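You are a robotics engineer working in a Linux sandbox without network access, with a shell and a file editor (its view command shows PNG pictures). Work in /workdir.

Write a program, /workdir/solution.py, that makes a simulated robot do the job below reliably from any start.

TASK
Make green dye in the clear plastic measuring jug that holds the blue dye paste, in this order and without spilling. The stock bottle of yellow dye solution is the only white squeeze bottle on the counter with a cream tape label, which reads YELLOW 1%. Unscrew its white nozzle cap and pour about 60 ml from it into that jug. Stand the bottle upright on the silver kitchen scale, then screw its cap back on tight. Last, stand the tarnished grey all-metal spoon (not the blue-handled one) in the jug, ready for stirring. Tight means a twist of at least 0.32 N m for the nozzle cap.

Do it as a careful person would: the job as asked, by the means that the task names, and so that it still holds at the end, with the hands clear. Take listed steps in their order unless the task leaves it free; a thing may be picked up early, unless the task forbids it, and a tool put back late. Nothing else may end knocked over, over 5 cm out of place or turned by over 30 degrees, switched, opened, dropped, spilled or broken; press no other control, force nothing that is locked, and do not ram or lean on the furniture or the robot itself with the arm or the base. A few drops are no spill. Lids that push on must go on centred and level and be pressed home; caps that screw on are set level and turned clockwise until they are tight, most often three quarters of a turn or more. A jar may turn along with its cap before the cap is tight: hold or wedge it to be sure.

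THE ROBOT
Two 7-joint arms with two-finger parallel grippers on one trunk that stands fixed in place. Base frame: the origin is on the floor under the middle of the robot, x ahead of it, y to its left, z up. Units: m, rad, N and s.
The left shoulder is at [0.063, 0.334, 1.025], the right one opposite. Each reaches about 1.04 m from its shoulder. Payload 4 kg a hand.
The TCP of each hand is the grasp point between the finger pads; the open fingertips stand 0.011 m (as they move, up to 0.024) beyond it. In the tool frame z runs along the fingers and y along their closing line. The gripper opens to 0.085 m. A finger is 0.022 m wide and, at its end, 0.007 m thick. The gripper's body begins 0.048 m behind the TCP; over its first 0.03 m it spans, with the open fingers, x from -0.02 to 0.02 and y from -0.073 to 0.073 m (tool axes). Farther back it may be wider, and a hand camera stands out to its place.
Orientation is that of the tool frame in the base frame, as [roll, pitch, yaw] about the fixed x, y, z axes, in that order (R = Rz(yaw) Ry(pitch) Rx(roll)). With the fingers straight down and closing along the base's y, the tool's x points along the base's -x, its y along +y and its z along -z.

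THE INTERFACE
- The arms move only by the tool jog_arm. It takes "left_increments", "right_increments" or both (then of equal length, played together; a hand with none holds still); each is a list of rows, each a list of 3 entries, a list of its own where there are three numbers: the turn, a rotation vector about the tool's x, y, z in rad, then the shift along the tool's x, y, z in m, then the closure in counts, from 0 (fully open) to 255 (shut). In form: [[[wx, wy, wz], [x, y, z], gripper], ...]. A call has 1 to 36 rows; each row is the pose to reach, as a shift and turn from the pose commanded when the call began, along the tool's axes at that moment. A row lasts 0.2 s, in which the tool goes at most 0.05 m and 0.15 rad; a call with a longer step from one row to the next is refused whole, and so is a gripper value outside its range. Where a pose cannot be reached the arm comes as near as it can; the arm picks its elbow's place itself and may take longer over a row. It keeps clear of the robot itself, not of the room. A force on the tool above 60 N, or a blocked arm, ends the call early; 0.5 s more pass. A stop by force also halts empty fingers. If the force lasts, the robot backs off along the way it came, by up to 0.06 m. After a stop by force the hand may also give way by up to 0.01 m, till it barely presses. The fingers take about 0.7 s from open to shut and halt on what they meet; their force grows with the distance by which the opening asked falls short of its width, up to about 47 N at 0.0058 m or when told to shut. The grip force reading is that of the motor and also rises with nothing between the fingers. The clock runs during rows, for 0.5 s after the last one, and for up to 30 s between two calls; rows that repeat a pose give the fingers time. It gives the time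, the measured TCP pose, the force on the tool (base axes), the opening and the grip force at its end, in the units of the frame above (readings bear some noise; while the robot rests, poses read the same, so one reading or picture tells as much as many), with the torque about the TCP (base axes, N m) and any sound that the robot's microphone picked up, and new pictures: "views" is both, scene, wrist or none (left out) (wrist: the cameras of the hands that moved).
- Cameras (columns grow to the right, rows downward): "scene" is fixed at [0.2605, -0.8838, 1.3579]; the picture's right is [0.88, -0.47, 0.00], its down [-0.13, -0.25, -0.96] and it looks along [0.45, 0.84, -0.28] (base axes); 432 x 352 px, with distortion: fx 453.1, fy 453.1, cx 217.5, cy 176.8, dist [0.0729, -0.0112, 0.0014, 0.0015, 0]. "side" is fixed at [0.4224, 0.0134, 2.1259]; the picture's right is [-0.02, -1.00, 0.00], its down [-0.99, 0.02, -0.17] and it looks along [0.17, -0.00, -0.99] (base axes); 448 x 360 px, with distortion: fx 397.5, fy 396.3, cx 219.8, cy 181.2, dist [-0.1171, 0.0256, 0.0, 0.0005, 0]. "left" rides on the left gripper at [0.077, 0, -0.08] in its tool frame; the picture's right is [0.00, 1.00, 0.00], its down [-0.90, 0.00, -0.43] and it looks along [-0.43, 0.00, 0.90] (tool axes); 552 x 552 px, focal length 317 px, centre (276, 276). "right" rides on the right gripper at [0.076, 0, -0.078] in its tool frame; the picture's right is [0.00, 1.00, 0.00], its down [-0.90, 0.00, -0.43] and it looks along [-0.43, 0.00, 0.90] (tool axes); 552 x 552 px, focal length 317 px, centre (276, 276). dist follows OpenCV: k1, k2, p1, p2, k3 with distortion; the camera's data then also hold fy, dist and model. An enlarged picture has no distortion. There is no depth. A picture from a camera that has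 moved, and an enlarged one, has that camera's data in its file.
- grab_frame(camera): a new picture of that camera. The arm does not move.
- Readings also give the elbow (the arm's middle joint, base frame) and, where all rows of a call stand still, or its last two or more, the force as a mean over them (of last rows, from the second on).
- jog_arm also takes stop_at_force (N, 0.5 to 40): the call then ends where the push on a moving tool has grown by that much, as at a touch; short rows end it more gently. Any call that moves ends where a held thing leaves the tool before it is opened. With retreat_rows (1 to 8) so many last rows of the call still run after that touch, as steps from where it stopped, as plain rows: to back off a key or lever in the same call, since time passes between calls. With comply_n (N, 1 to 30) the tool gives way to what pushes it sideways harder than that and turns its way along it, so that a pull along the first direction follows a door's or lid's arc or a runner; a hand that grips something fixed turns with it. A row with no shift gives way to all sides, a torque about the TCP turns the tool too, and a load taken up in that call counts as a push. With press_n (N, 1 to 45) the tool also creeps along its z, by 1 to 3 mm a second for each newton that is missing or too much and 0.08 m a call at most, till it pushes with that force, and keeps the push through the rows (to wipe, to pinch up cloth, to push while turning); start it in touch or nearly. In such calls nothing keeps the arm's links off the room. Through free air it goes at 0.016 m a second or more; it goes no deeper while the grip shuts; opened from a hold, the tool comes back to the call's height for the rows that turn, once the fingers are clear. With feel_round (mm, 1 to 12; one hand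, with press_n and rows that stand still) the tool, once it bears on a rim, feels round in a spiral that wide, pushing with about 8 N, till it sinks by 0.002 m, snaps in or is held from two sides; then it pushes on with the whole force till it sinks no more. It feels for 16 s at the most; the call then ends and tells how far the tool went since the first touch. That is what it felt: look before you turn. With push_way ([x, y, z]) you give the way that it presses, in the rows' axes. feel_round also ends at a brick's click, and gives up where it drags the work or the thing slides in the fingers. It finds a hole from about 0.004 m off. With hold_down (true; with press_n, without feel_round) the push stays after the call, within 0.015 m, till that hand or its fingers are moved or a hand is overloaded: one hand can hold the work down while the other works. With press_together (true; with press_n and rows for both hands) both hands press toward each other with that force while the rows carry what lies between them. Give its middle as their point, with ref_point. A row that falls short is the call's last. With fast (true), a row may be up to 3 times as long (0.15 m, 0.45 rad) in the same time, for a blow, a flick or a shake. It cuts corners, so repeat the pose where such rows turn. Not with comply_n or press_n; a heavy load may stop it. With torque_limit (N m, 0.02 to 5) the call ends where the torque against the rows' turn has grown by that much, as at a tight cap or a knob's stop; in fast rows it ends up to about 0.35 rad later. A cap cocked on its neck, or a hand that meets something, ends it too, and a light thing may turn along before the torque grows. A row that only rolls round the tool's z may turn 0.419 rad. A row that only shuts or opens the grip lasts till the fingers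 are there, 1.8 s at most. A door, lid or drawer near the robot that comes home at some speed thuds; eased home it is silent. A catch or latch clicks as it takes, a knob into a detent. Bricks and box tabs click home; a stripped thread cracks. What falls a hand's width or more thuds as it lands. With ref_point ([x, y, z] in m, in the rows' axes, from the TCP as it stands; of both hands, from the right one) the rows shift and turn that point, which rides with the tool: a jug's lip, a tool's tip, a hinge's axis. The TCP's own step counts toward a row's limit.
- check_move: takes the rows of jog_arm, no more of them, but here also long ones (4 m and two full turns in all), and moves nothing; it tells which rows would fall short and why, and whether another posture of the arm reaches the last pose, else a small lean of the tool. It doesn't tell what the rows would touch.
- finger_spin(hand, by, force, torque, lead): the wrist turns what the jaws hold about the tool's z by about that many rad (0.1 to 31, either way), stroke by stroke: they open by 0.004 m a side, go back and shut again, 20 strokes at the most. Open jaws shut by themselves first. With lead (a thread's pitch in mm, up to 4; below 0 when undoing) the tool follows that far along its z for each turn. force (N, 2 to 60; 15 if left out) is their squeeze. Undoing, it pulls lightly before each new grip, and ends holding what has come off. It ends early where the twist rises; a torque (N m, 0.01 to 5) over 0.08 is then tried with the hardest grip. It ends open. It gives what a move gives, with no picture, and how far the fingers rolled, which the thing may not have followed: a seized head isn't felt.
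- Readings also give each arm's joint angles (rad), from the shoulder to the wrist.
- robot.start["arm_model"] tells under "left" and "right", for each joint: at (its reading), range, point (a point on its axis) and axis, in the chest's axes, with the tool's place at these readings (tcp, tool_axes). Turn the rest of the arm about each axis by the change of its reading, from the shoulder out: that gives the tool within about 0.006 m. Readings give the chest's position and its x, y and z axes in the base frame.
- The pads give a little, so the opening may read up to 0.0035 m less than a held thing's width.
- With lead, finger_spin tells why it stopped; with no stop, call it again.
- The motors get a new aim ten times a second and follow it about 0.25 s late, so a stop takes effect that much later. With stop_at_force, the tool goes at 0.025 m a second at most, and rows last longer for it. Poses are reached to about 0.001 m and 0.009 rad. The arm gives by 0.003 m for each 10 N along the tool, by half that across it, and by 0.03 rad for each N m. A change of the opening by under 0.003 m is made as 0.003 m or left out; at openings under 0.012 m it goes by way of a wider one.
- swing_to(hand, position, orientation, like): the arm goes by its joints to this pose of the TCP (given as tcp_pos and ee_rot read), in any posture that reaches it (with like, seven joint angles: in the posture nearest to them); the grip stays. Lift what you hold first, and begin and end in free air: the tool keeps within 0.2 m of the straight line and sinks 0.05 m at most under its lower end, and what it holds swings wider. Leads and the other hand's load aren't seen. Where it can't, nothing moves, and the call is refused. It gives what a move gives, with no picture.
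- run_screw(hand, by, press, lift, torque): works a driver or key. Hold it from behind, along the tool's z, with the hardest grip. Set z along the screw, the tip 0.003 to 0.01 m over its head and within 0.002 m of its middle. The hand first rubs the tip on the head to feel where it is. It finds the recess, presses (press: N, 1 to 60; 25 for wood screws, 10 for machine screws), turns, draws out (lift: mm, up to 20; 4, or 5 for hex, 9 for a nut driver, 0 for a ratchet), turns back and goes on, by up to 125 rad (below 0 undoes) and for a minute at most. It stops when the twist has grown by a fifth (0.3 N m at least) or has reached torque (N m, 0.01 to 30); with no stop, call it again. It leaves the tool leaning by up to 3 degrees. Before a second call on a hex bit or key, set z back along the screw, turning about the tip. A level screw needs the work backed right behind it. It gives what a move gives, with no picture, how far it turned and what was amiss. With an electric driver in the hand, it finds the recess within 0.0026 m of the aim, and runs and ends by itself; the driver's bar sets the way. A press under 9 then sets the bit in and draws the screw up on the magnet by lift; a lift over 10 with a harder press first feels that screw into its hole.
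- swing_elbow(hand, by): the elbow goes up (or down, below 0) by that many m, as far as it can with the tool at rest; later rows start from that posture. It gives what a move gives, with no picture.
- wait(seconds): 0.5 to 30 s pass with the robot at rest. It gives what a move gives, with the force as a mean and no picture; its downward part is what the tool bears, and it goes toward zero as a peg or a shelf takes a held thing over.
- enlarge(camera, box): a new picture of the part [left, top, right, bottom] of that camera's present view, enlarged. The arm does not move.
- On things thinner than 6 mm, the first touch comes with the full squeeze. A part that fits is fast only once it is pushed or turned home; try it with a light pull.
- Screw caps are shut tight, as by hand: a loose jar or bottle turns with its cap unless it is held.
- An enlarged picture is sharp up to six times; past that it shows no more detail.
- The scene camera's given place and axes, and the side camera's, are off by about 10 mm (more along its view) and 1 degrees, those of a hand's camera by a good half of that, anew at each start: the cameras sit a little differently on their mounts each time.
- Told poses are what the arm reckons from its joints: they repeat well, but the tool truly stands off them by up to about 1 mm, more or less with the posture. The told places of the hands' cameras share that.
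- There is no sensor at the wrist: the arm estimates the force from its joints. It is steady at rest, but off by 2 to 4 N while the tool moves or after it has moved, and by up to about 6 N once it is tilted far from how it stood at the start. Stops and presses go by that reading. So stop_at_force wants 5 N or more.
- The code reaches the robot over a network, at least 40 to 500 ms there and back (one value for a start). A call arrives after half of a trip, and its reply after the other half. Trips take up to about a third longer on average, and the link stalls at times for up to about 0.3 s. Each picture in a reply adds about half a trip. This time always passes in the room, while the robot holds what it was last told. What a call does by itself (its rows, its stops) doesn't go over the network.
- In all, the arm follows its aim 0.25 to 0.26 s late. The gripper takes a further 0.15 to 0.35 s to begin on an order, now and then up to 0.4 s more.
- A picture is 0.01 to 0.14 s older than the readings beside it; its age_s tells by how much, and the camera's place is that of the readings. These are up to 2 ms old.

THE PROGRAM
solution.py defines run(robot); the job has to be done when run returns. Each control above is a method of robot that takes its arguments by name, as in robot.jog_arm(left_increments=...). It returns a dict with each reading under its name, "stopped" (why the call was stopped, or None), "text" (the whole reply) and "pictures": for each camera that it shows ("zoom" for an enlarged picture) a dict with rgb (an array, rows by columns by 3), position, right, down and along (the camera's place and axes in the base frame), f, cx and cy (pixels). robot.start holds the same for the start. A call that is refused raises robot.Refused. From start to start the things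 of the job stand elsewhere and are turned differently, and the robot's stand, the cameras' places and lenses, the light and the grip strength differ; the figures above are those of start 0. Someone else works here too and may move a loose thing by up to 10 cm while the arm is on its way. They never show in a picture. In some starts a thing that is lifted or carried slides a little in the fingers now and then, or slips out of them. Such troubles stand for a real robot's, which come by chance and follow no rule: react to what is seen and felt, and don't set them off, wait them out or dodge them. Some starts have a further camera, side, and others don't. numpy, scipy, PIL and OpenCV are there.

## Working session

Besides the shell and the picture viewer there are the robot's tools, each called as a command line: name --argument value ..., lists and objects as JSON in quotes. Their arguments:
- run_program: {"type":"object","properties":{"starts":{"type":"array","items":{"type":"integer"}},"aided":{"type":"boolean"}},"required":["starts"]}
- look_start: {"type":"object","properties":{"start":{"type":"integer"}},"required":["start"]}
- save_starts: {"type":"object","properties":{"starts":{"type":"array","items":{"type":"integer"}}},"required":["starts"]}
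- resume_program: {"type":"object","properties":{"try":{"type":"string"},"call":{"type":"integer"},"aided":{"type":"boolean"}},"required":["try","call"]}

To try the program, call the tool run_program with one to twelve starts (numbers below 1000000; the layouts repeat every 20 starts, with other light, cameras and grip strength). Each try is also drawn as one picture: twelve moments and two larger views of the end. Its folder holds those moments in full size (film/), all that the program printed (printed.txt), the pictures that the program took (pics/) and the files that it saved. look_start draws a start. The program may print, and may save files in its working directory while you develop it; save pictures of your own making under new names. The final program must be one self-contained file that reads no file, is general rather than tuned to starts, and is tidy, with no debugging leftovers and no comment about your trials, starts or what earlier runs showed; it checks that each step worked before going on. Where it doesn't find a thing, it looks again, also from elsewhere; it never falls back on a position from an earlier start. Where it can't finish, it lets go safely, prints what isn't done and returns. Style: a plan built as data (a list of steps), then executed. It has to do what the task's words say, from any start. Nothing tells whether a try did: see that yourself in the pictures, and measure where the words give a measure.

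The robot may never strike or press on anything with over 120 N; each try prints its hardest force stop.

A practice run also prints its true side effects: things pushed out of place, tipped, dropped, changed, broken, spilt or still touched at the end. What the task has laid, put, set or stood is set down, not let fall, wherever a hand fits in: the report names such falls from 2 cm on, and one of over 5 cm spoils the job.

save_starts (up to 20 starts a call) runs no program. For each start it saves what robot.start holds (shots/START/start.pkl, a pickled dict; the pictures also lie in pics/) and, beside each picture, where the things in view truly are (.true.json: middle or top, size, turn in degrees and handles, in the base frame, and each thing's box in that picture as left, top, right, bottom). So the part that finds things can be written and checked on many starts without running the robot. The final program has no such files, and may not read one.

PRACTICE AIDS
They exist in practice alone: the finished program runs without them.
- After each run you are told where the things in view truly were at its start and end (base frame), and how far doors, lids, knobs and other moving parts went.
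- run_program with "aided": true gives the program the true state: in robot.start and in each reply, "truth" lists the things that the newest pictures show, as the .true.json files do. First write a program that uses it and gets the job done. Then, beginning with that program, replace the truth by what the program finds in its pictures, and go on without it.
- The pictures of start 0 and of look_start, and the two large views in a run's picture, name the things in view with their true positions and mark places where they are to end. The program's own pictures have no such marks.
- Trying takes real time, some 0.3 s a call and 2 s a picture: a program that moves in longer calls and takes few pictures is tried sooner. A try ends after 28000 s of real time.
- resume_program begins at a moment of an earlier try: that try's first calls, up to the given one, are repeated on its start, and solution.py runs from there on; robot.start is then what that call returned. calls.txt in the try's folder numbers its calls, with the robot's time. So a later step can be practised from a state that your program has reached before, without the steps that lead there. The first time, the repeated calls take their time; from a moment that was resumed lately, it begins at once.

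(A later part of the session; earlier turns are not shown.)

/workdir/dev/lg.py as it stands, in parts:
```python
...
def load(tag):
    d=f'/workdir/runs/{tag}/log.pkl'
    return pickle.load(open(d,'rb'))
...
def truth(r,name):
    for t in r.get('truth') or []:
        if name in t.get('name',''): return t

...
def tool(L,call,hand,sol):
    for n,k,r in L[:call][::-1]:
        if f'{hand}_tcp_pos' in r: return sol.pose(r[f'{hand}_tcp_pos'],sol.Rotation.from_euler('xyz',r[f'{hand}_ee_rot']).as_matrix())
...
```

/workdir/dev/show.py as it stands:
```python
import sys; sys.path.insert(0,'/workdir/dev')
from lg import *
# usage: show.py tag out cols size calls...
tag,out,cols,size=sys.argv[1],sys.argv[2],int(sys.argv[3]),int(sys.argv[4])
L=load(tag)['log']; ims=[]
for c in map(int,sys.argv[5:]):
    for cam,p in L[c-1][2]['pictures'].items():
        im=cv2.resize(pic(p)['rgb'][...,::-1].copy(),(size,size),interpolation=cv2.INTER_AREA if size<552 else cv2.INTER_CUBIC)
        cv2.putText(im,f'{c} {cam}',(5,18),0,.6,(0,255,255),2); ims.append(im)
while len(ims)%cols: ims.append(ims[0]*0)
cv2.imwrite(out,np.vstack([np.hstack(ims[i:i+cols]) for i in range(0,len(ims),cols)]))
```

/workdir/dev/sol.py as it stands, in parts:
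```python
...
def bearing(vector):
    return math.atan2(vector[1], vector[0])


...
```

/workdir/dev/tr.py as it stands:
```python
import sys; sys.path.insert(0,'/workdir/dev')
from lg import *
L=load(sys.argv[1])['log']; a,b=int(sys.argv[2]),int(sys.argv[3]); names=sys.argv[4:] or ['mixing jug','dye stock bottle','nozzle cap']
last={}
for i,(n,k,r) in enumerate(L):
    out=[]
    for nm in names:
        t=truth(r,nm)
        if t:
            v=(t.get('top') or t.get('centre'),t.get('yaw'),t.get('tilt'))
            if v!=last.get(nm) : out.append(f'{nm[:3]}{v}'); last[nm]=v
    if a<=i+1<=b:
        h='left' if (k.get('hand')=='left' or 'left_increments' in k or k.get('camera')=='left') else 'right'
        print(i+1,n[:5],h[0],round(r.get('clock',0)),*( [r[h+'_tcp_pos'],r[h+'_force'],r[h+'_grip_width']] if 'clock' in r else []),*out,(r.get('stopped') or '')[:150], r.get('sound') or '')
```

```bash
cd /workdir/dev; python tr.py 018_start29 133 166 'tarnished' | cut -c1-260; python tr.py 018_start26 130 150 'tarnished' | cut -c1-260
```

```text
133 swing l 336 [0.4799, 0.5033, 1.1633] [0.8, -0.9, 0.5] 0.085  
134 jog_a l 338 [0.5864, 0.5032, 1.0238] [0.5, -1.6, 2.1] 0.0484  
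135 grab_ l 0  
136 jog_a l 341 [0.5885, 0.5074, 0.9533] [-0.5, 0.0, 1.1] 0.048  
137 grab_ l 0  
138 jog_a l 343 [0.5871, 0.5092, 0.9353] [-0.4, 0.3, 0.6] 0.0351  
139 jog_a l 345 [0.5875, 0.5097, 0.9232] [0.3, -0.8, 1.9] 0.0351  
140 jog_a l 347 [0.5884, 0.5102, 0.928] [0.3, -0.8, 4.1] 0.0 tar([0.599, 0.443, 0.904], -76.0, 0) stopped in row 1 (left hand): the held thing left the tool; the commanded pose is now the measured one 
141 jog_a l 348 [0.5885, 0.5105, 0.9273] [0.5, 0.1, 2.8] 0.0347 tar([0.597, 0.443, 0.904], -74.0, 0)  
142 jog_a l 350 [0.5874, 0.511, 1.0995] [0.6, -0.2, -1.3] 0.0347  
143 swing l 356 [0.4346, 0.4473, 1.167] [0.7, -1.4, 1.4] 0.0347  
144 grab_ l 0  
145 swing l 364 [0.4801, 0.5029, 1.1633] [1.8, -2.0, 0.1] 0.0347  
146 jog_a l 367 [0.5799, 0.5025, 1.0241] [0.9, 2.1, 0.1] 0.0488  
147 grab_ l 0  
148 jog_a l 370 [0.5801, 0.5063, 0.9533] [-0.9, 1.1, -0.1] 0.0488  
149 grab_ l 0  
150 jog_a l 372 [0.5793, 0.5075, 0.9357] [-1.1, 1.1, 1.9] 0.0347  
151 jog_a l 374 [0.579, 0.5069, 0.9237] [0.8, 1.4, 1.5] 0.0347  
152 jog_a l 375 [0.579, 0.5069, 0.9238] [1.7, -0.7, 1.4] 0.0 tar([0.597, 0.441, 0.904], -59.0, 0)  
153 jog_a l 377 [0.579, 0.5069, 0.9237] [2.3, -0.6, 0.6] 0.0347 tar([0.59, 0.439, 0.904], -51.0, 1)  
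154 jog_a l 379 [0.579, 0.5073, 1.0996] [1.6, -1.8, 0.6] 0.0347  
155 swing l 385 [0.4381, 0.448, 1.1669] [0.0, 0.0, 1.0] 0.0347  
156 grab_ l 0  
157 swing l 395 [0.4801, 0.4866, 1.1631] [-0.2, -1.8, 0.6] 0.0347  
158 jog_a l 396 [0.5511, 0.4867, 1.0231] [-0.4, -1.0, 1.1] 0.0488  
159 grab_ l 0  
160 jog_a l 399 [0.5492, 0.4883, 0.9533] [0.3, 1.5, 0.6] 0.0488  
161 grab_ l 0  
162 jog_a l 401 [0.5488, 0.4896, 0.9347] [0.5, -0.2, 0.8] 0.0347  
163 jog_a l 403 [0.5492, 0.4899, 0.9236] [0.1, -2.7, 2.0] 0.0347  
164 jog_a l 405 [0.5489, 0.4901, 0.9303] [-4.2, -0.2, 11.5] 0.0031 tar([0.593, 0.443, 0.912], -42.0, 46)  
165 jog_a l 408 [0.5471, 0.4892, 0.9339] [-0.3, 1.2, 0.9] 0.0347 tar([0.592, 0.445, 0.904], -44.0, 1)  
166 jog_a l 410 [0.5493, 0.4896, 1.1003] [2.1, -2.1, -0.7] 0.0347  
130 jog_a l 303 [0.6272, -0.2453, 1.1635] [2.4, 2.8, -4.4] 0.0853  
131 grab_ r 0  
132 enlar r 0  
133 swing l 311 [0.4792, 0.4905, 1.1633] [-0.2, 2.3, -1.8] 0.0853  
134 jog_a l 313 [0.6108, 0.4904, 1.0235] [0.9, 0.2, -0.8] 0.0481  
135 grab_ l 0  
136 jog_a l 315 [0.6115, 0.4914, 0.9533] [-0.7, -0.7, -1.3] 0.0481  
137 grab_ l 0  
138 jog_a l 317 [0.6113, 0.4938, 0.9348] [-0.7, -0.1, -1.5] 0.0353  
139 jog_a l 318 [0.6118, 0.493, 0.9229] [-0.8, 2.0, -0.4] 0.0353  
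140 jog_a l 320 [0.6116, 0.4931, 0.924] [-1.1, 0.8, 1.3] 0.0172 tar([0.611, 0.428, 0.904], -91.0, 0)  
141 jog_a l 321 [0.6115, 0.4933, 0.9441] [-1.3, 1.6, -1.9] 0.0172 tar([0.611, 0.428, 0.925], -91.0, 0)  
142 jog_a l 324 [0.4795, 0.4931, 1.1638] [0.9, 0.8, -0.6] 0.0172 tar([0.479, 0.428, 1.144], -91.0, 0)  
143 swing r 326 [0.4435, -0.1933, 1.1392] [-0.8, 0.8, 0.7] 0.0548 tar([0.479, 0.428, 1.143], -91.0, 0)  
144 grab_ r 0  
145 swing l 335 [0.5739, 0.1189, 1.2054] [0.9, 1.7, -5.0] 0.0172 tar([0.57, 0.135, 1.139], 104.0, 59)  
146 jog_a l 337 [0.6083, -0.0071, 1.1954] [1.0, 2.7, -5.2] 0.0172 tar([0.604, 0.009, 1.129], 104.0, 59)  
147 grab_ r 0 tar([0.604, 0.01, 1.129], 104.0, 59)  
148 grab_ l 0  
149 grab_ r 0 tar([0.604, 0.01, 1.13], 104.0, 59)  
150 jog_a l 340 [0.6075, -0.0072, 1.1092] [0.3, 2.1, -4.5] 0.0172 tar([0.604, 0.01, 1.043], 104.0, 59)  
```

View /workdir/m.png

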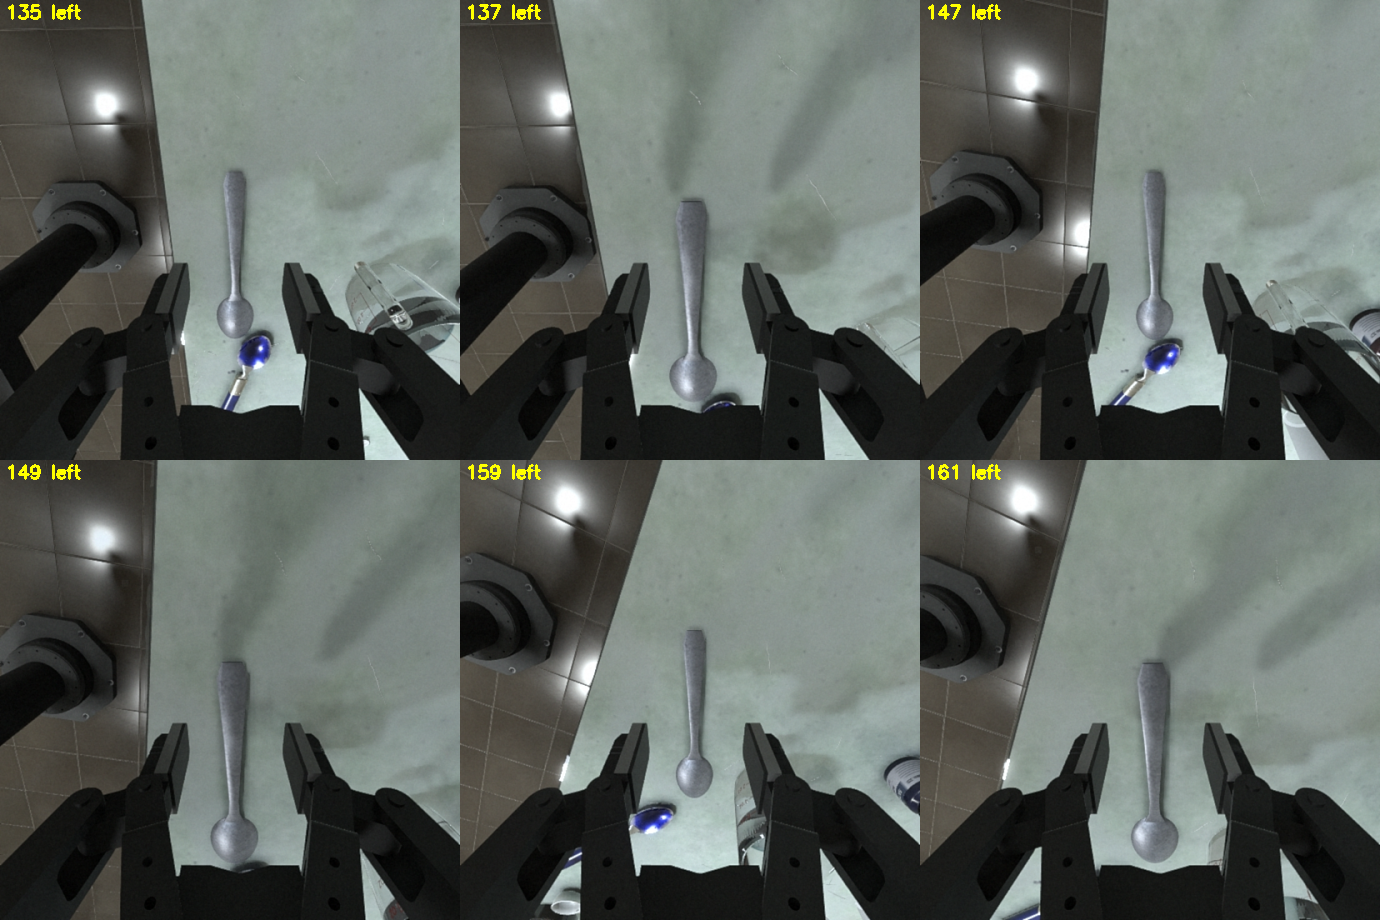

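```bash
cd /workdir/dev; cat > /tmp/sg.py <<'EOF'
import sys,glob,os; sys.path.insert(0,'/workdir/dev')
from lg import *
import sol
for d in sorted(glob.glob('/workdir/runs/01[5-9]_start*')+glob.glob('/workdir/runs/02*_start*')):
    tag=os.path.basename(d)
    if not os.path.exists(d+'/log.pkl'): continue
    L=load(tag)['log']; prev=None; last=None
    fb=[r['left_finger_force'] for n,k,r in L if r.get('left_grip_width',0)>0.044 and r.get('left_grip_width',0)<0.056 and r['left_finger_force']>15]
    for i,(n,k,r) in enumerate(L):
        if 'left_tcp_pos' in r:
            if prev is not None and prev['left_tcp_pos'][2]<0.93 and k.get('left_increments') and k['left_increments'][-1][2]==255 and prev['left_grip_width']>0.03:
                T=tool(L,i,'left',sol); off=(np.array(last['centre'])-T[:3,3])@T[:3,:3]
                t=truth(r,'tarnished')
                print(tag,i+1,'z',prev['left_tcp_pos'][2],r['left_tcp_pos'][2],'w',prev['left_grip_width'],r['left_grip_width'],'F',r['left_finger_force'],'bottleF',np.median(fb),'fz',prev['left_force'][2],r['left_force'][2],'off',(off[:2]*1000).round(1),'yawerr',round((np.degrees(sol.bearing(-T[:3,0]))-last['yaw']+180)%360-180,1),'lean',np.degrees(T[2,:2]).round(2),'tilt',t and t.get('tilt'))
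            prev=r
        t=truth(r,'tarnished')
        if t: last=t
EOF
python /tmp/sg.py; python - <<'EOF'
import sys; sys.path.insert(0,'/workdir/dev')
from lg import *
L=load('018_start25')['log']
print(truth(L[136][2],'tarnished'))
print(L[139][2]['text'])
EOF
```

```text
015_start3 145 z 0.9231 0.9242 w 0.0353 0.0167 F 41.6 bottleF 41.4 fz 1.0 2.1 off [-63.9  -1.1] yawerr -0.3 lean [-0.11 -0.21] tilt 0
015_start4 147 z 0.9231 0.9243 w 0.0352 0.017 F 40.5 bottleF 37.349999999999994 fz 1.8 4.1 off [-65.4  -1.2] yawerr -0.1 lean [-0.11  0.09] tilt 0
016_start10 140 z 0.9233 0.9249 w 0.0352 0.0168 F 39.7 bottleF 38.7 fz 0.9 2.0 off [-63.2   1.4] yawerr 0.3 lean [-0.23  0.09] tilt 0
016_start11 140 z 0.9235 0.9249 w 0.0353 0.0168 F 39.6 bottleF 38.7 fz 0.9 1.9 off [-62.1   0.3] yawerr -0.4 lean [-0.11 -0.03] tilt 0
016_start19 140 z 0.9228 0.9241 w 0.0352 0.0168 F 41.1 bottleF 39.7 fz 0.5 3.1 off [-62.3  -1.2] yawerr -0.7 lean [-0.11 -0.02] tilt 0
016_start7 142 z 0.9231 0.9243 w 0.0352 0.0173 F 50.1 bottleF 48.6 fz -1.6 0.2 off [-65.2  -0.9] yawerr -0.5 lean [-0.11 -0.03] tilt 0
016_start8 147 z 0.9234 0.9246 w 0.0352 0.0167 F 41.4 bottleF 40.3 fz 0.1 3.1 off [-62.4  -0.3] yawerr 0.1 lean [-0.11  0.09] tilt 0
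016_start9 147 z 0.9232 0.9244 w 0.0354 0.0173 F 48.4 bottleF 46.1 fz 3.4 5.0 off [-64.6  -0.3] yawerr -0.0 lean [-0.17  0.21] tilt 0
017_start12 141 z 0.9231 0.9241 w 0.0352 0.0168 F 43.1 bottleF 41.25 fz 2.3 3.9 off [-63.7   0.5] yawerr -0.8 lean [ 0.   -0.09] tilt 0
017_start13 141 z 0.923 0.9241 w 0.0353 0.0168 F 50.7 bottleF 50.1 fz 0.6 2.3 off [-61.9  -0.2] yawerr 0.2 lean [0.   0.09] tilt 0
017_start15 141 z 0.9237 0.9245 w 0.0354 0.0167 F 40.0 bottleF 38.650000000000006 fz 1.0 3.2 off [-62.6  -0.5] yawerr 0.1 lean [-0.06  0.09] tilt 0
017_start16 141 z 0.9231 0.9241 w 0.0352 0.0168 F 51.1 bottleF 50.2 fz 1.1 2.4 off [-64.3  -1. ] yawerr -0.5 lean [-0.11 -0.02] tilt 0
017_start18 141 z 0.9232 0.9241 w 0.0353 0.0167 F 40.6 bottleF 40.0 fz 1.0 2.1 off [-62.7  -1.3] yawerr -0.5 lean [-0.11 -0.32] tilt 0
017_start20 141 z 0.9232 0.9243 w 0.0351 0.0164 F 44.2 bottleF 43.4 fz 0.0 2.2 off [-60.9  -0.1] yawerr -0.5 lean [-0.    0.09] tilt 0
017_start21 162 z 0.9232 0.924 w 0.0352 0.0168 F 44.5 bottleF 44.3 fz -1.3 1.3 off [-61.5   0. ] yawerr -0.6 lean [-0.17 -0.09] tilt 0
017_start22 141 z 0.9233 0.9235 w 0.0353 0.0169 F 49.7 bottleF 48.8 fz 0.9 1.5 off [-63.1  -0.5] yawerr 0.3 lean [0.11 0.32] tilt 0
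017_start5 141 z 0.9231 0.9239 w 0.0351 0.0172 F 40.9 bottleF 39.8 fz 2.6 3.0 off [-66.2   0.9] yawerr -0.5 lean [-0.11 -0.09] tilt 0
017_start6 141 z 0.9234 0.9245 w 0.0353 0.0168 F 48.0 bottleF 46.7 fz -0.2 2.3 off [-61.8  -0.9] yawerr -0.8 lean [ 0.11 -0.09] tilt 0
018_start14 146 z 0.9235 0.9246 w 0.0353 0.0169 F 41.1 bottleF 40.2 fz 1.1 3.7 off [-62.8   0.8] yawerr -0.1 lean [ 0.11 -0.09] tilt 0
018_start17 146 z 0.9234 0.9244 w 0.0351 0.0168 F 42.6 bottleF 42.0 fz 1.6 4.1 off [-62.2   0.2] yawerr 0.2 lean [ 0.   -0.03] tilt 0
018_start23 147 z 0.923 0.9241 w 0.0352 0.0173 F 42.7 bottleF 41.3 fz 1.9 3.6 off [-65.3   0.3] yawerr -0.2 lean [ 0.23 -0.09] tilt 0
018_start24 142 z 0.9238 0.9242 w 0.0352 0.0167 F 41.1 bottleF 38.75 fz 0.6 1.6 off [-61.9  -0.1] yawerr 0.6 lean [-0.   -0.09] tilt 0
018_start25 140 z 0.9232 0.9275 w 0.0353 0.0 F 40.3 bottleF 49.2 fz 0.8 6.7 off [-66.2  -0.5] yawerr -0.4 lean [0.   0.09] tilt 0
018_start25 152 z 0.9229 0.9276 w 0.0348 0.0 F 40.0 bottleF 49.2 fz 0.8 1.8 off [-65.7  -1. ] yawerr -0.2 lean [ 0.17 -0.09] tilt 0
018_start25 164 z 0.9234 0.9275 w 0.0348 0.0 F 39.8 bottleF 49.2 fz 1.2 6.0 off [-66.9  -0.1] yawerr -0.5 lean [ 0.11 -0.21] tilt 0
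018_start25 176 z 0.9232 0.9258 w 0.0348 0.0 F 40.6 bottleF 49.2 fz -0.5 0.5 off [-66.7  -0.7] yawerr 0.3 lean [ 0.   -0.21] tilt 0
018_start26 140 z 0.9229 0.924 w 0.0353 0.0172 F 48.7 bottleF 48.2 fz -0.4 1.3 off [-65.  -1.] yawerr -0.7 lean [ 0.   -0.03] tilt 0
018_start27 163 z 0.9227 0.9241 w 0.0351 0.0168 F 47.3 bottleF 45.7 fz 2.6 2.8 off [-61.9  -1.4] yawerr -0.4 lean [-0.4  -0.32] tilt 0
018_start29 140 z 0.9232 0.928 w 0.0351 0.0 F 36.8 bottleF 45.7 fz 1.9 4.1 off [-67.8  -0.9] yawerr -0.4 lean [-0.11 -0.09] tilt 0
018_start29 152 z 0.9237 0.9238 w 0.0347 0.0 F 37.7 bottleF 45.7 fz 1.5 1.4 off [-66.4   0. ] yawerr -0.3 lean [ 0.11 -0.03] tilt 0
018_start29 164 z 0.9236 0.9303 w 0.0347 0.0031 F 41.0 bottleF 45.7 fz 2.0 11.5 off [-65.2  -0.3] yawerr -0.0 lean [ 0.   -0.09] tilt 46
018_start29 176 z 0.9233 0.929 w 0.0347 0.0027 F 40.2 bottleF 45.7 fz 0.9 10.0 off [-66.6  -1.2] yawerr 0.3 lean [-0.11 -0.03] tilt 41
018_start29 188 z 0.9231 0.9255 w 0.0347 0.0 F 37.1 bottleF 45.7 fz 0.4 4.2 off [-63.1  -1.4] yawerr -0.1 lean [0.11 0.03] tilt 3
018_start29 200 z 0.9232 0.9256 w 0.0347 0.0 F 36.6 bottleF 45.7 fz 2.3 5.7 off [-65.5  -0.9] yawerr -0.1 lean [ 0.11 -0.02] tilt 2
018_start29 212 z 0.9231 0.9258 w 0.0347 0.0 F 37.0 bottleF 45.7 fz 2.5 5.7 off [-64.9  -0.4] yawerr -0.3 lean [ 0.11 -0.02] tilt 2
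018_start30 140 z 0.9237 0.9241 w 0.0353 0.0173 F 50.7 bottleF 49.6 fz 0.7 2.6 off [-64.6   0.7] yawerr 0.4 lean [-0.11 -0.09] tilt 0
018_start31 140 z 0.9233 0.9246 w 0.0351 0.0169 F 40.5 bottleF 39.7 fz 0.5 4.1 off [-63.2  -0.2] yawerr -0.2 lean [-0.17  0.02] tilt 0
018_start32 156 z 0.9235 0.9245 w 0.0351 0.0168 F 46.8 bottleF 44.9 fz 0.6 1.6 off [-61.5  -0.8] yawerr -0.6 lean [-0.11 -0.21] tilt 0
{'name': 'tarnished spoon', 'centre': [0.66, 0.378, 0.904], 'size': [0.188, 0.039, 0.009], 'yaw': -90.0, 'tilt': 0, 'foot_top_z': [0.9, 0.909]}
clock: 308.2
left_tcp_pos: [0.6614, 0.4444, 0.9275]
left_ee_rot: [3.137, 0.002, 1.564]
left_force: [-1.4, 0.1, 6.7]
left_mean force: [-1.17, -0.24, 4.21]
left_ft_torque: [-0.16, 0.06, 0.0]
left_grip_width: 0.0
left_finger_force: 40.3
left_joint angles: [-0.059, 0.82, 0.302, 1.011, -0.229, 1.335, -1.241]
left_elbow: [0.3679, 0.3539, 1.31]
right_tcp_pos: [0.5452, -0.466, 1.1533]
right_ee_rot: [3.14, -0.838, 0.523]
right_force: [-0.9, 1.2, 2.5]
right_mean force: [-0.47, 1.25, 2.6]
right_ft_torque: [-0.16, 0.12, 0.07]
right_grip_width: 0.0557
right_finger_force: 0.1
right_joint angles: [-0.6, 0.18, 0.148, 1.646, -0.902, 1.187, 1.569]
right_elbow: [0.1199, -0.3771, 1.4391]
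left joints allow a turn about the tool's z of: [4.887, -2.094]
chest position: [-0.0001, -0.0001, 1.0248]
chest axes: [[1.0, 0.0, 0.0002], [0.0, 1.0, 0.0001], [-0.0002, -0.0001, 1.0]]
```

```bash
cd /workdir/dev; python show.py 018_start28 /workdir/m.png 3 460 29 61 64 71 97 138; python tr.py 018_start28 58 78 'dye stock' | cut -c1-200;  python tr.py 018_start28 139 154 'dye stock' 'nozzle cap' | cut -c1-200; python - <<'EOF'
import sys; sys.path.insert(0,'/workdir/dev')
from lg import *
for tag,rng in (('018_start27',(20,32,58,63,65,67,68,72,79,100,150,154,155,157,166,168,170)),('018_start26',(20,32,58,130,133,134,145))):
    L=load(tag)['log']
    for c in rng:
        for n,k,r in L[:c][::-1]:
            if 'left_joint angles' in r: print(tag,c,r['left_joint angles']); break
print(load('018_start27')['start']['arm_model']['left']['range'])
EOF
```

```text
58 jog_a r 165 [0.7167, -0.2394, 1.1737] [2.0, 0.6, -0.5] 0.0383 dye([0.742, -0.2, 0.981], -176.0, 0)  
59 swing r 169 [0.5461, -0.4679, 1.1529] [1.1, 0.7, 2.2] 0.0383  
60 jog_a l 171 [0.7402, -0.1998, 1.1357] [5.0, 1.1, -5.4] 0.0493 dye([0.742, -0.201, 1.131], -176.0, 1)  
61 grab_ l 0 dye([0.742, -0.201, 1.131], -176.0, 0)  
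62 grab_ l 0  
63 jog_a l 176 [0.6381, 0.0817, 1.137] [4.2, 0.8, -5.3] 0.0493 dye([0.64, 0.082, 1.132], -166.0, 1)  
64 grab_ l 0 dye([0.641, 0.082, 1.131], -166.0, 1)  
65 swing r 179 [0.495, -0.2404, 1.1392] [-0.1, -0.7, 1.6] 0.0383 dye([0.641, 0.081, 1.131], -166.0, 1)  
66 grab_ r 0  
67 jog_a l 180 [0.6371, 0.079, 1.1191] [6.1, 1.2, -6.7] 0.0493 dye([0.639, 0.079, 1.114], -166.0, 1)  
68 wait r 183 [0.4953, -0.2409, 1.1391] [-0.6, -0.6, 1.5] 0.0383 dye([0.64, 0.079, 1.114], -166.0, 1)  
69 grab_ l 0  
70 jog_a l 188 [0.6373, 0.0729, 1.0448] [4.9, 0.8, -5.3] 0.0493 dye([0.64, 0.077, 1.043], -174.0, 67)  
71 grab_ l 0  
72 grab_ l 0  
73 jog_a l 195 [0.6374, 0.073, 1.22] [5.0, 1.1, -5.4] 0.0493 dye([0.64, 0.072, 1.215], -176.0, 0)  
74 jog_a l 199 [0.7396, -0.1995, 1.1363] [4.9, -0.3, -7.1] 0.0493 dye([0.742, -0.2, 1.131], -176.0, 0)  
75 jog_a l 206 [0.7394, -0.1997, 0.986] [5.2, 0.8, -6.0] 0.0493 dye([0.742, -0.2, 0.981], -176.0, 0)  
76 jog_a l 208 [0.7394, -0.1996, 0.9861] [4.9, 0.9, -4.4] 0.0853 dye([0.742, -0.201, 0.981], -176.0, 0)  
77 jog_a l 211 [0.6504, -0.1841, 1.1593] [4.7, 0.0, -4.7] 0.0853  
78 swing r 214 [0.5466, -0.4669, 1.1533] [0.7, -0.3, 1.9] 0.0383  
139 grab_ l 0  
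140 jog_a l 333 [0.6385, 0.0737, 1.2202] [4.4, 0.6, -5.4] 0.0496 dye([0.641, 0.073, 1.215], -176.0, 0)  
141 jog_a l 339 [0.7411, -0.2012, 1.1355] [4.4, 0.5, -5.0] 0.0496 dye([0.743, -0.202, 1.13], -176.0, 0)  
142 jog_a l 347 [0.741, -0.2014, 0.9862] [5.9, 0.8, -5.1] 0.0496 dye([0.743, -0.202, 0.981], -176.0, 0)  
143 jog_a l 348 [0.741, -0.2014, 0.9865] [5.5, 1.0, -4.4] 0.0853  
144 jog_a l 352 [0.6554, -0.1969, 1.0659] [5.5, 0.3, -6.5] 0.0853 noz([0.505, -0.24, 1.146], -57.0, 35) stopped in row 11 (left hand): the arm was blocked; the commanded pose is now the measured one 
145 swing l 363 [0.4197, 0.3496, 1.2502] [1.7, -0.3, 1.1] 0.0853 noz([0.504, -0.24, 1.146], -57.0, 35)  
146 swing r 370 [0.6188, -0.3496, 1.1298] [0.8, 0.1, -0.5] 0.0383 noz([0.625, -0.349, 1.124], -116.0, 7)  
147 jog_a r 373 [0.7228, -0.3496, 0.959] [1.3, -1.0, 0.9] 0.0383 noz([0.729, -0.349, 0.953], -116.0, 7)  
148 jog_a r 375 [0.733, -0.3497, 0.9434] [1.7, -1.8, 2.5] 0.0383 noz([0.739, -0.349, 0.937], -116.0, 7)  
149 jog_a r 376 [0.7327, -0.3495, 0.9423] [1.1, -0.1, 0.9] 0.0548 noz([0.74, -0.349, 0.935], -116.0, 0)  
150 jog_a r 380 [0.6185, -0.3499, 1.1301] [1.3, -0.1, 0.9] 0.0548  
151 jog_a l 380 [0.42, 0.3496, 1.2501] [1.4, 0.3, 0.1] 0.0853  
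152 jog_a l 381 [0.3898, 0.35, 1.2499] [1.7, -0.3, 0.2] 0.0853  
153 jog_a r 383 [0.6188, -0.35, 1.13] [0.5, -0.6, 0.3] 0.0847  
154 jog_a r 384 [0.5882, -0.3493, 1.2005] [1.0, -1.3, 0.0] 0.0847  
018_start27 20 [-0.553, 0.033, 0.175, 1.637, -0.593, 1.26, 1.293]
018_start27 32 [1.206, 0.977, 0.112, 1.646, -1.154, -1.248, 0.428]
018_start27 58 [1.206, 0.979, 0.113, 1.646, -1.152, -1.25, 0.428]
018_start27 63 [1.206, 0.874, 0.117, 1.651, -1.173, -1.203, 0.522]
018_start27 65 [1.344, 0.592, 0.065, 1.717, -1.349, -1.271, 0.796]
018_start27 67 [1.367, 0.63, 0.065, 1.758, -1.339, -1.312, 0.719]
018_start27 68 [1.36, 0.937, 0.054, 1.798, -1.281, -1.408, 0.377]
018_start27 72 [1.201, 0.984, 0.12, 1.637, -1.147, -1.241, 0.428]
018_start27 79 [1.005, 0.422, 0.201, 2.196, -0.925, -1.161, 0.361]
018_start27 100 [0.878, 1.091, -0.017, 1.161, -0.295, -0.7, 0.244]
018_start27 150 [0.836, 1.012, -0.063, 1.45, -0.145, -0.901, 0.14]
018_start27 154 [0.845, 0.716, -0.049, 1.459, -0.222, -0.616, 0.211]
018_start27 155 [-0.438, 0.297, -0.279, 1.14, -3.058, -1.712, 1.761]
018_start27 157 [-0.473, 0.71, -0.616, 1.016, -2.763, -1.52, 1.538]
018_start27 166 [-0.688, 0.379, -0.716, 1.103, -2.899, -1.745, 1.63]
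018_start27 168 [-0.272, 1.45, -2.695, 1.464, -1.583, -1.672, 3.056]
018_start27 170 [-0.244, 1.461, -2.731, 1.461, -1.559, -1.707, 3.063]
018_start26 20 [-0.585, 0.033, 0.143, 1.637, -0.593, 1.258, 1.292]
018_start26 32 [1.028, 1.007, 0.134, 1.56, -0.901, -1.096, 0.367]
018_start26 58 [1.028, 1.007, 0.134, 1.56, -0.901, -1.094, 0.367]
018_start26 130 [0.784, 0.646, -0.052, 1.595, -0.122, -0.668, 0.126]
018_start26 133 [-0.133, 0.337, 0.384, 1.087, -0.127, 1.735, -1.086]
018_start26 134 [-0.127, 0.672, 0.351, 0.99, -0.216, 1.51, -1.143]
018_start26 145 [-0.309, 0.356, -0.302, 1.408, -0.949, 1.264, 1.593]
[[-3.05433, 3.05433], [-2.19911, 2.19911], [-3.05433, 3.05433], [0.03491, 2.53073], [-3.05433, 3.05433], [-2.04204, 2.04204], [-3.05433, 3.05433]]
```

View /workdir/m.png

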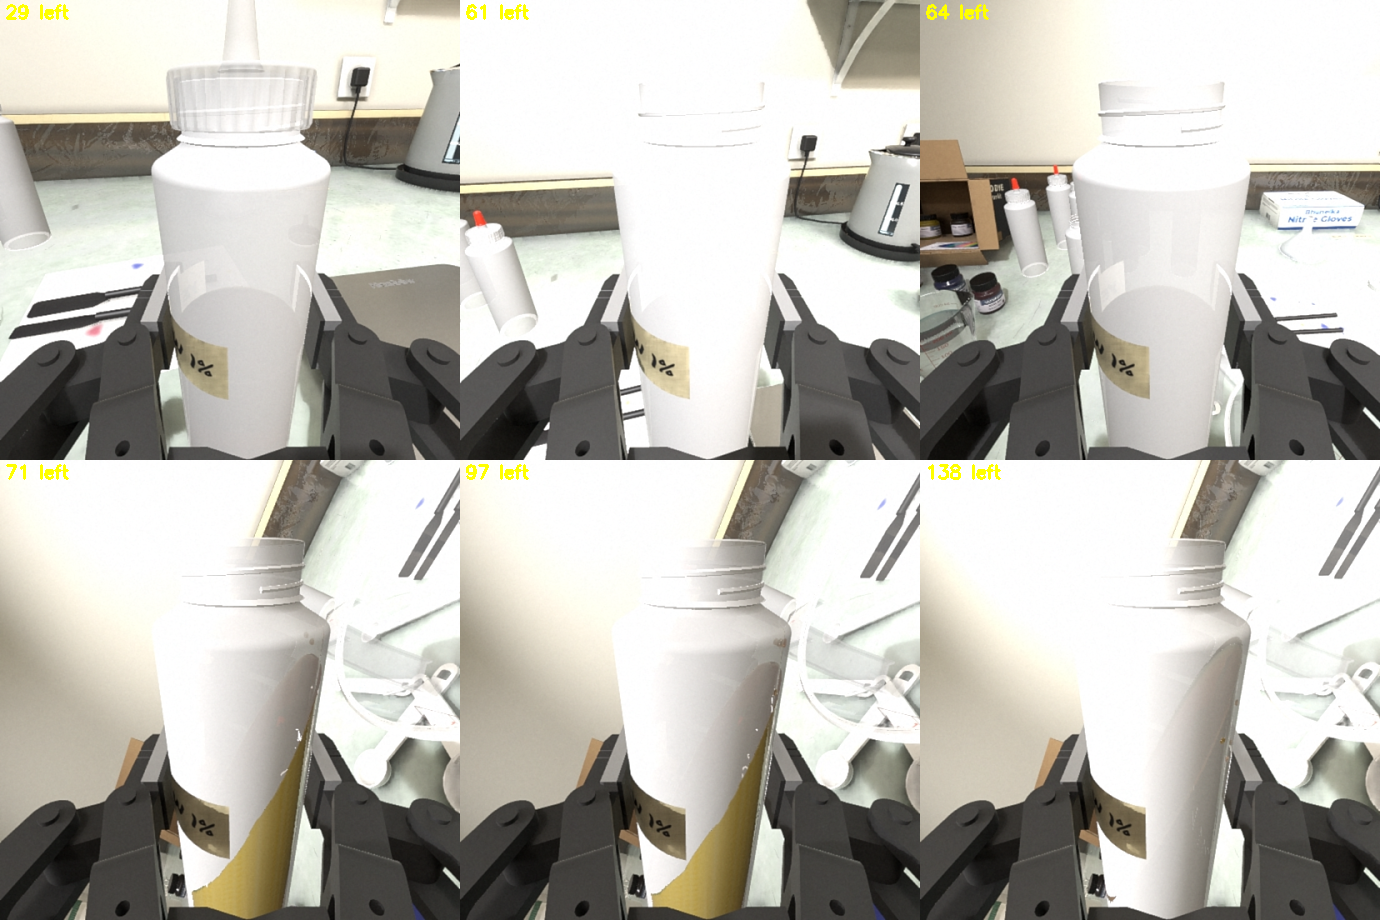

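```bash
cd /workdir/dev; python show.py 018_start27 /tmp/a.png 3 400 29 61 62; python show.py 018_start32 /tmp/b.png 3 400 29 61 77; python -c "
import cv2,numpy as np
cv2.imwrite('/workdir/m.png',np.vstack([cv2.imread('/tmp/a.png'),cv2.imread('/tmp/b.png')]))"; python tr.py 018_start27 58 66 'dye stock' | cut -c1-200;  python tr.py 018_start32 58 79 'dye stock' | cut -c1-200; python tr.py 018_start28 140 145 'dye stock' | cut -c1-100; python - <<'EOF'
import sys; sys.path.insert(0,'/workdir/dev')
from lg import *
L=load('018_start28')['log']
print(L[143][2]['text'])
print(L[153][1])
L=load('018_start27')['log']
print(L[153][0],L[153][1]); print(L[153][2]['text'])
EOF
grep -i refus /workdir/runs/018_start27/calls.txt /workdir/runs/018_start27/printed.txt | head
```

```text
58 jog_a r 164 [0.564, -0.198, 1.1746] [0.7, 1.1, -1.6] 0.0378 dye([0.583, -0.156, 0.981], -47.0, 0)  
59 swing r 167 [0.495, -0.4664, 1.1532] [1.6, -0.2, -1.6] 0.0378  
60 jog_a l 170 [0.5827, -0.1561, 1.1357] [-1.0, 0.9, -2.4] 0.0488 dye([0.586, -0.156, 1.08], -50.0, 1)  
61 grab_ l 0  
62 grab_ l 0  
63 jog_a l 176 [0.5809, -0.1554, 1.0373] [-0.2, 1.1, -1.5] 0.0488 dye([0.586, -0.156, 0.981], -50.0, 2) stopped in row 24 (left hand): the force on the tool changed by as much as was asked; the comman
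64 jog_a l 178 [0.581, -0.1554, 1.0373] [-0.2, 1.1, -1.4] 0.085 dye([0.589, -0.156, 0.981], -50.0, 0)  
65 jog_a l 180 [0.4919, -0.1481, 1.1603] [-0.4, 0.9, -1.9] 0.085  
66 swing r 182 [0.4953, -0.4663, 1.1533] [2.1, 0.5, -1.9] 0.0378  
58 jog_a r 163 [0.6476, -0.236, 1.1742] [1.4, 0.4, 0.0] 0.038  
59 swing r 166 [0.496, -0.4656, 1.1532] [0.3, -0.9, 0.2] 0.038  
60 jog_a l 168 [0.6675, -0.1951, 1.1356] [-0.4, 0.5, -0.3] 0.0493 dye([0.669, -0.195, 1.13], -20.0, 0)  
61 grab_ l 0  
62 grab_ l 0 dye([0.669, -0.195, 1.131], -20.0, 0)  
63 jog_a l 176 [0.668, -0.1953, 0.9861] [-1.2, 0.1, 1.8] 0.0493 dye([0.67, -0.196, 0.981], -20.0, 0)  
64 jog_a l 177 [0.668, -0.1952, 0.9862] [-1.0, 0.1, 1.9] 0.0853 dye([0.67, -0.195, 0.981], -20.0, 0)  
65 jog_a l 180 [0.5785, -0.1838, 1.16] [-1.4, -0.1, 0.0] 0.0853  
66 swing r 181 [0.4962, -0.4657, 1.1533] [0.7, -0.8, 0.0] 0.038  
67 swing l 182 [0.5689, -0.1824, 1.1357] [-1.6, 0.6, 3.6] 0.0853  
68 jog_a l 183 [0.5687, -0.1827, 0.9863] [-1.0, 0.7, 1.1] 0.0853  
69 grab_ l 0  
70 jog_a l 185 [0.6191, -0.1897, 0.9858] [-4.3, 1.8, 0.8] 0.0853  
71 grab_ l 0  
72 jog_a l 186 [0.6679, -0.1961, 0.9856] [-2.9, 1.8, 1.4] 0.0853  
73 jog_a l 188 [0.6677, -0.1961, 0.9861] [-3.5, 0.8, 1.7] 0.0493 dye([0.67, -0.196, 0.981], -21.0, 0)  
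74 grab_ l 0  
75 swing r 190 [0.4962, -0.4657, 1.1533] [0.1, -0.6, 0.1] 0.038  
76 jog_a l 192 [0.6669, -0.1965, 1.1359] [-3.5, -0.7, -1.5] 0.0487 dye([0.668, -0.196, 1.126], -22.0, 3)  
77 grab_ l 0  
78 jog_a l 196 [0.59, 0.0815, 1.1405] [-2.4, -1.3, -1.0] 0.0487 dye([0.591, 0.082, 1.131], -15.0, 0)  
79 grab_ l 0  
140 jog_a l 333 [0.6385, 0.0737, 1.2202] [4.4, 0.6, -5.4] 0.0496 dye([0.641, 0.073, 1.215], -176.0, 
141 jog_a l 339 [0.7411, -0.2012, 1.1355] [4.4, 0.5, -5.0] 0.0496 dye([0.743, -0.202, 1.13], -176.0,
142 jog_a l 347 [0.741, -0.2014, 0.9862] [5.9, 0.8, -5.1] 0.0496 dye([0.743, -0.202, 0.981], -176.0,
143 jog_a l 348 [0.741, -0.2014, 0.9865] [5.5, 1.0, -4.4] 0.0853  
144 jog_a l 352 [0.6554, -0.1969, 1.0659] [5.5, 0.3, -6.5] 0.0853 stopped in row 11 (left hand): the
145 swing l 363 [0.4197, 0.3496, 1.2502] [1.7, -0.3, 1.1] 0.0853  
clock: 351.9
left_tcp_pos: [0.6554, -0.1969, 1.0659]
left_ee_rot: [-1.618, -1.508, -1.697]
left_force: [5.5, 0.3, -6.5]
left_ft_torque: [-0.19, -0.55, -0.11]
left_grip_width: 0.0853
left_finger_force: 0.0
left_joint angles: [0.522, 1.194, -1.059, 1.417, -0.49, -1.562, 1.229]
left_elbow: [0.4021, 0.1441, 1.185]
right_tcp_pos: [0.4996, -0.2474, 1.1483]
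right_ee_rot: [3.131, -1.031, 0.956]
right_force: [2.6, 0.1, -0.3]
right_ft_torque: [0.21, 0.03, 0.57]
right_grip_width: 0.0383
right_finger_force: 46.4
right_joint angles: [-0.489, 0.073, -0.052, 1.95, -1.133, 1.19, 1.892]
right_elbow: [0.084, -0.3489, 1.4439]
left joints allow a turn about the tool's z of: [2.269, -5.585]
chest position: [0.0002, 0.0001, 1.0247]
chest axes: [[1.0, 0.0, -0.0002], [0.0, 1.0, 0.0], [0.0002, 0.0, 1.0]]
stops so far: 1
stopped in row 11 (left hand): the arm was blocked; the commanded pose is now the measured one
{'right_increments': [[[-2.9970559464021754e-19, -2.2832879848614645e-17, -6.13009042179186e-20], [0.003543503492835054, 4.9757041871600904e-05, -0.025113684247088264], 0], [[-2.9970559464021754e-19, -2.2832879848614645e-17, -6.13009042179186e-20], [0.00708700698567033, 9.95140837431463e-05, -0.05022736849417675], 0], [[-2.9970559464021754e-19, -2.2832879848614645e-17, -6.13009042179186e-20], [0.010630510478505606, 0.0001492711256148027, -0.07534105274126501], 0]], 'views': 'none'}
enlarge {'camera': 'right', 'box': [184, 225, 274, 315]}
6.13 times; it has an f, cx and cy of its own
```

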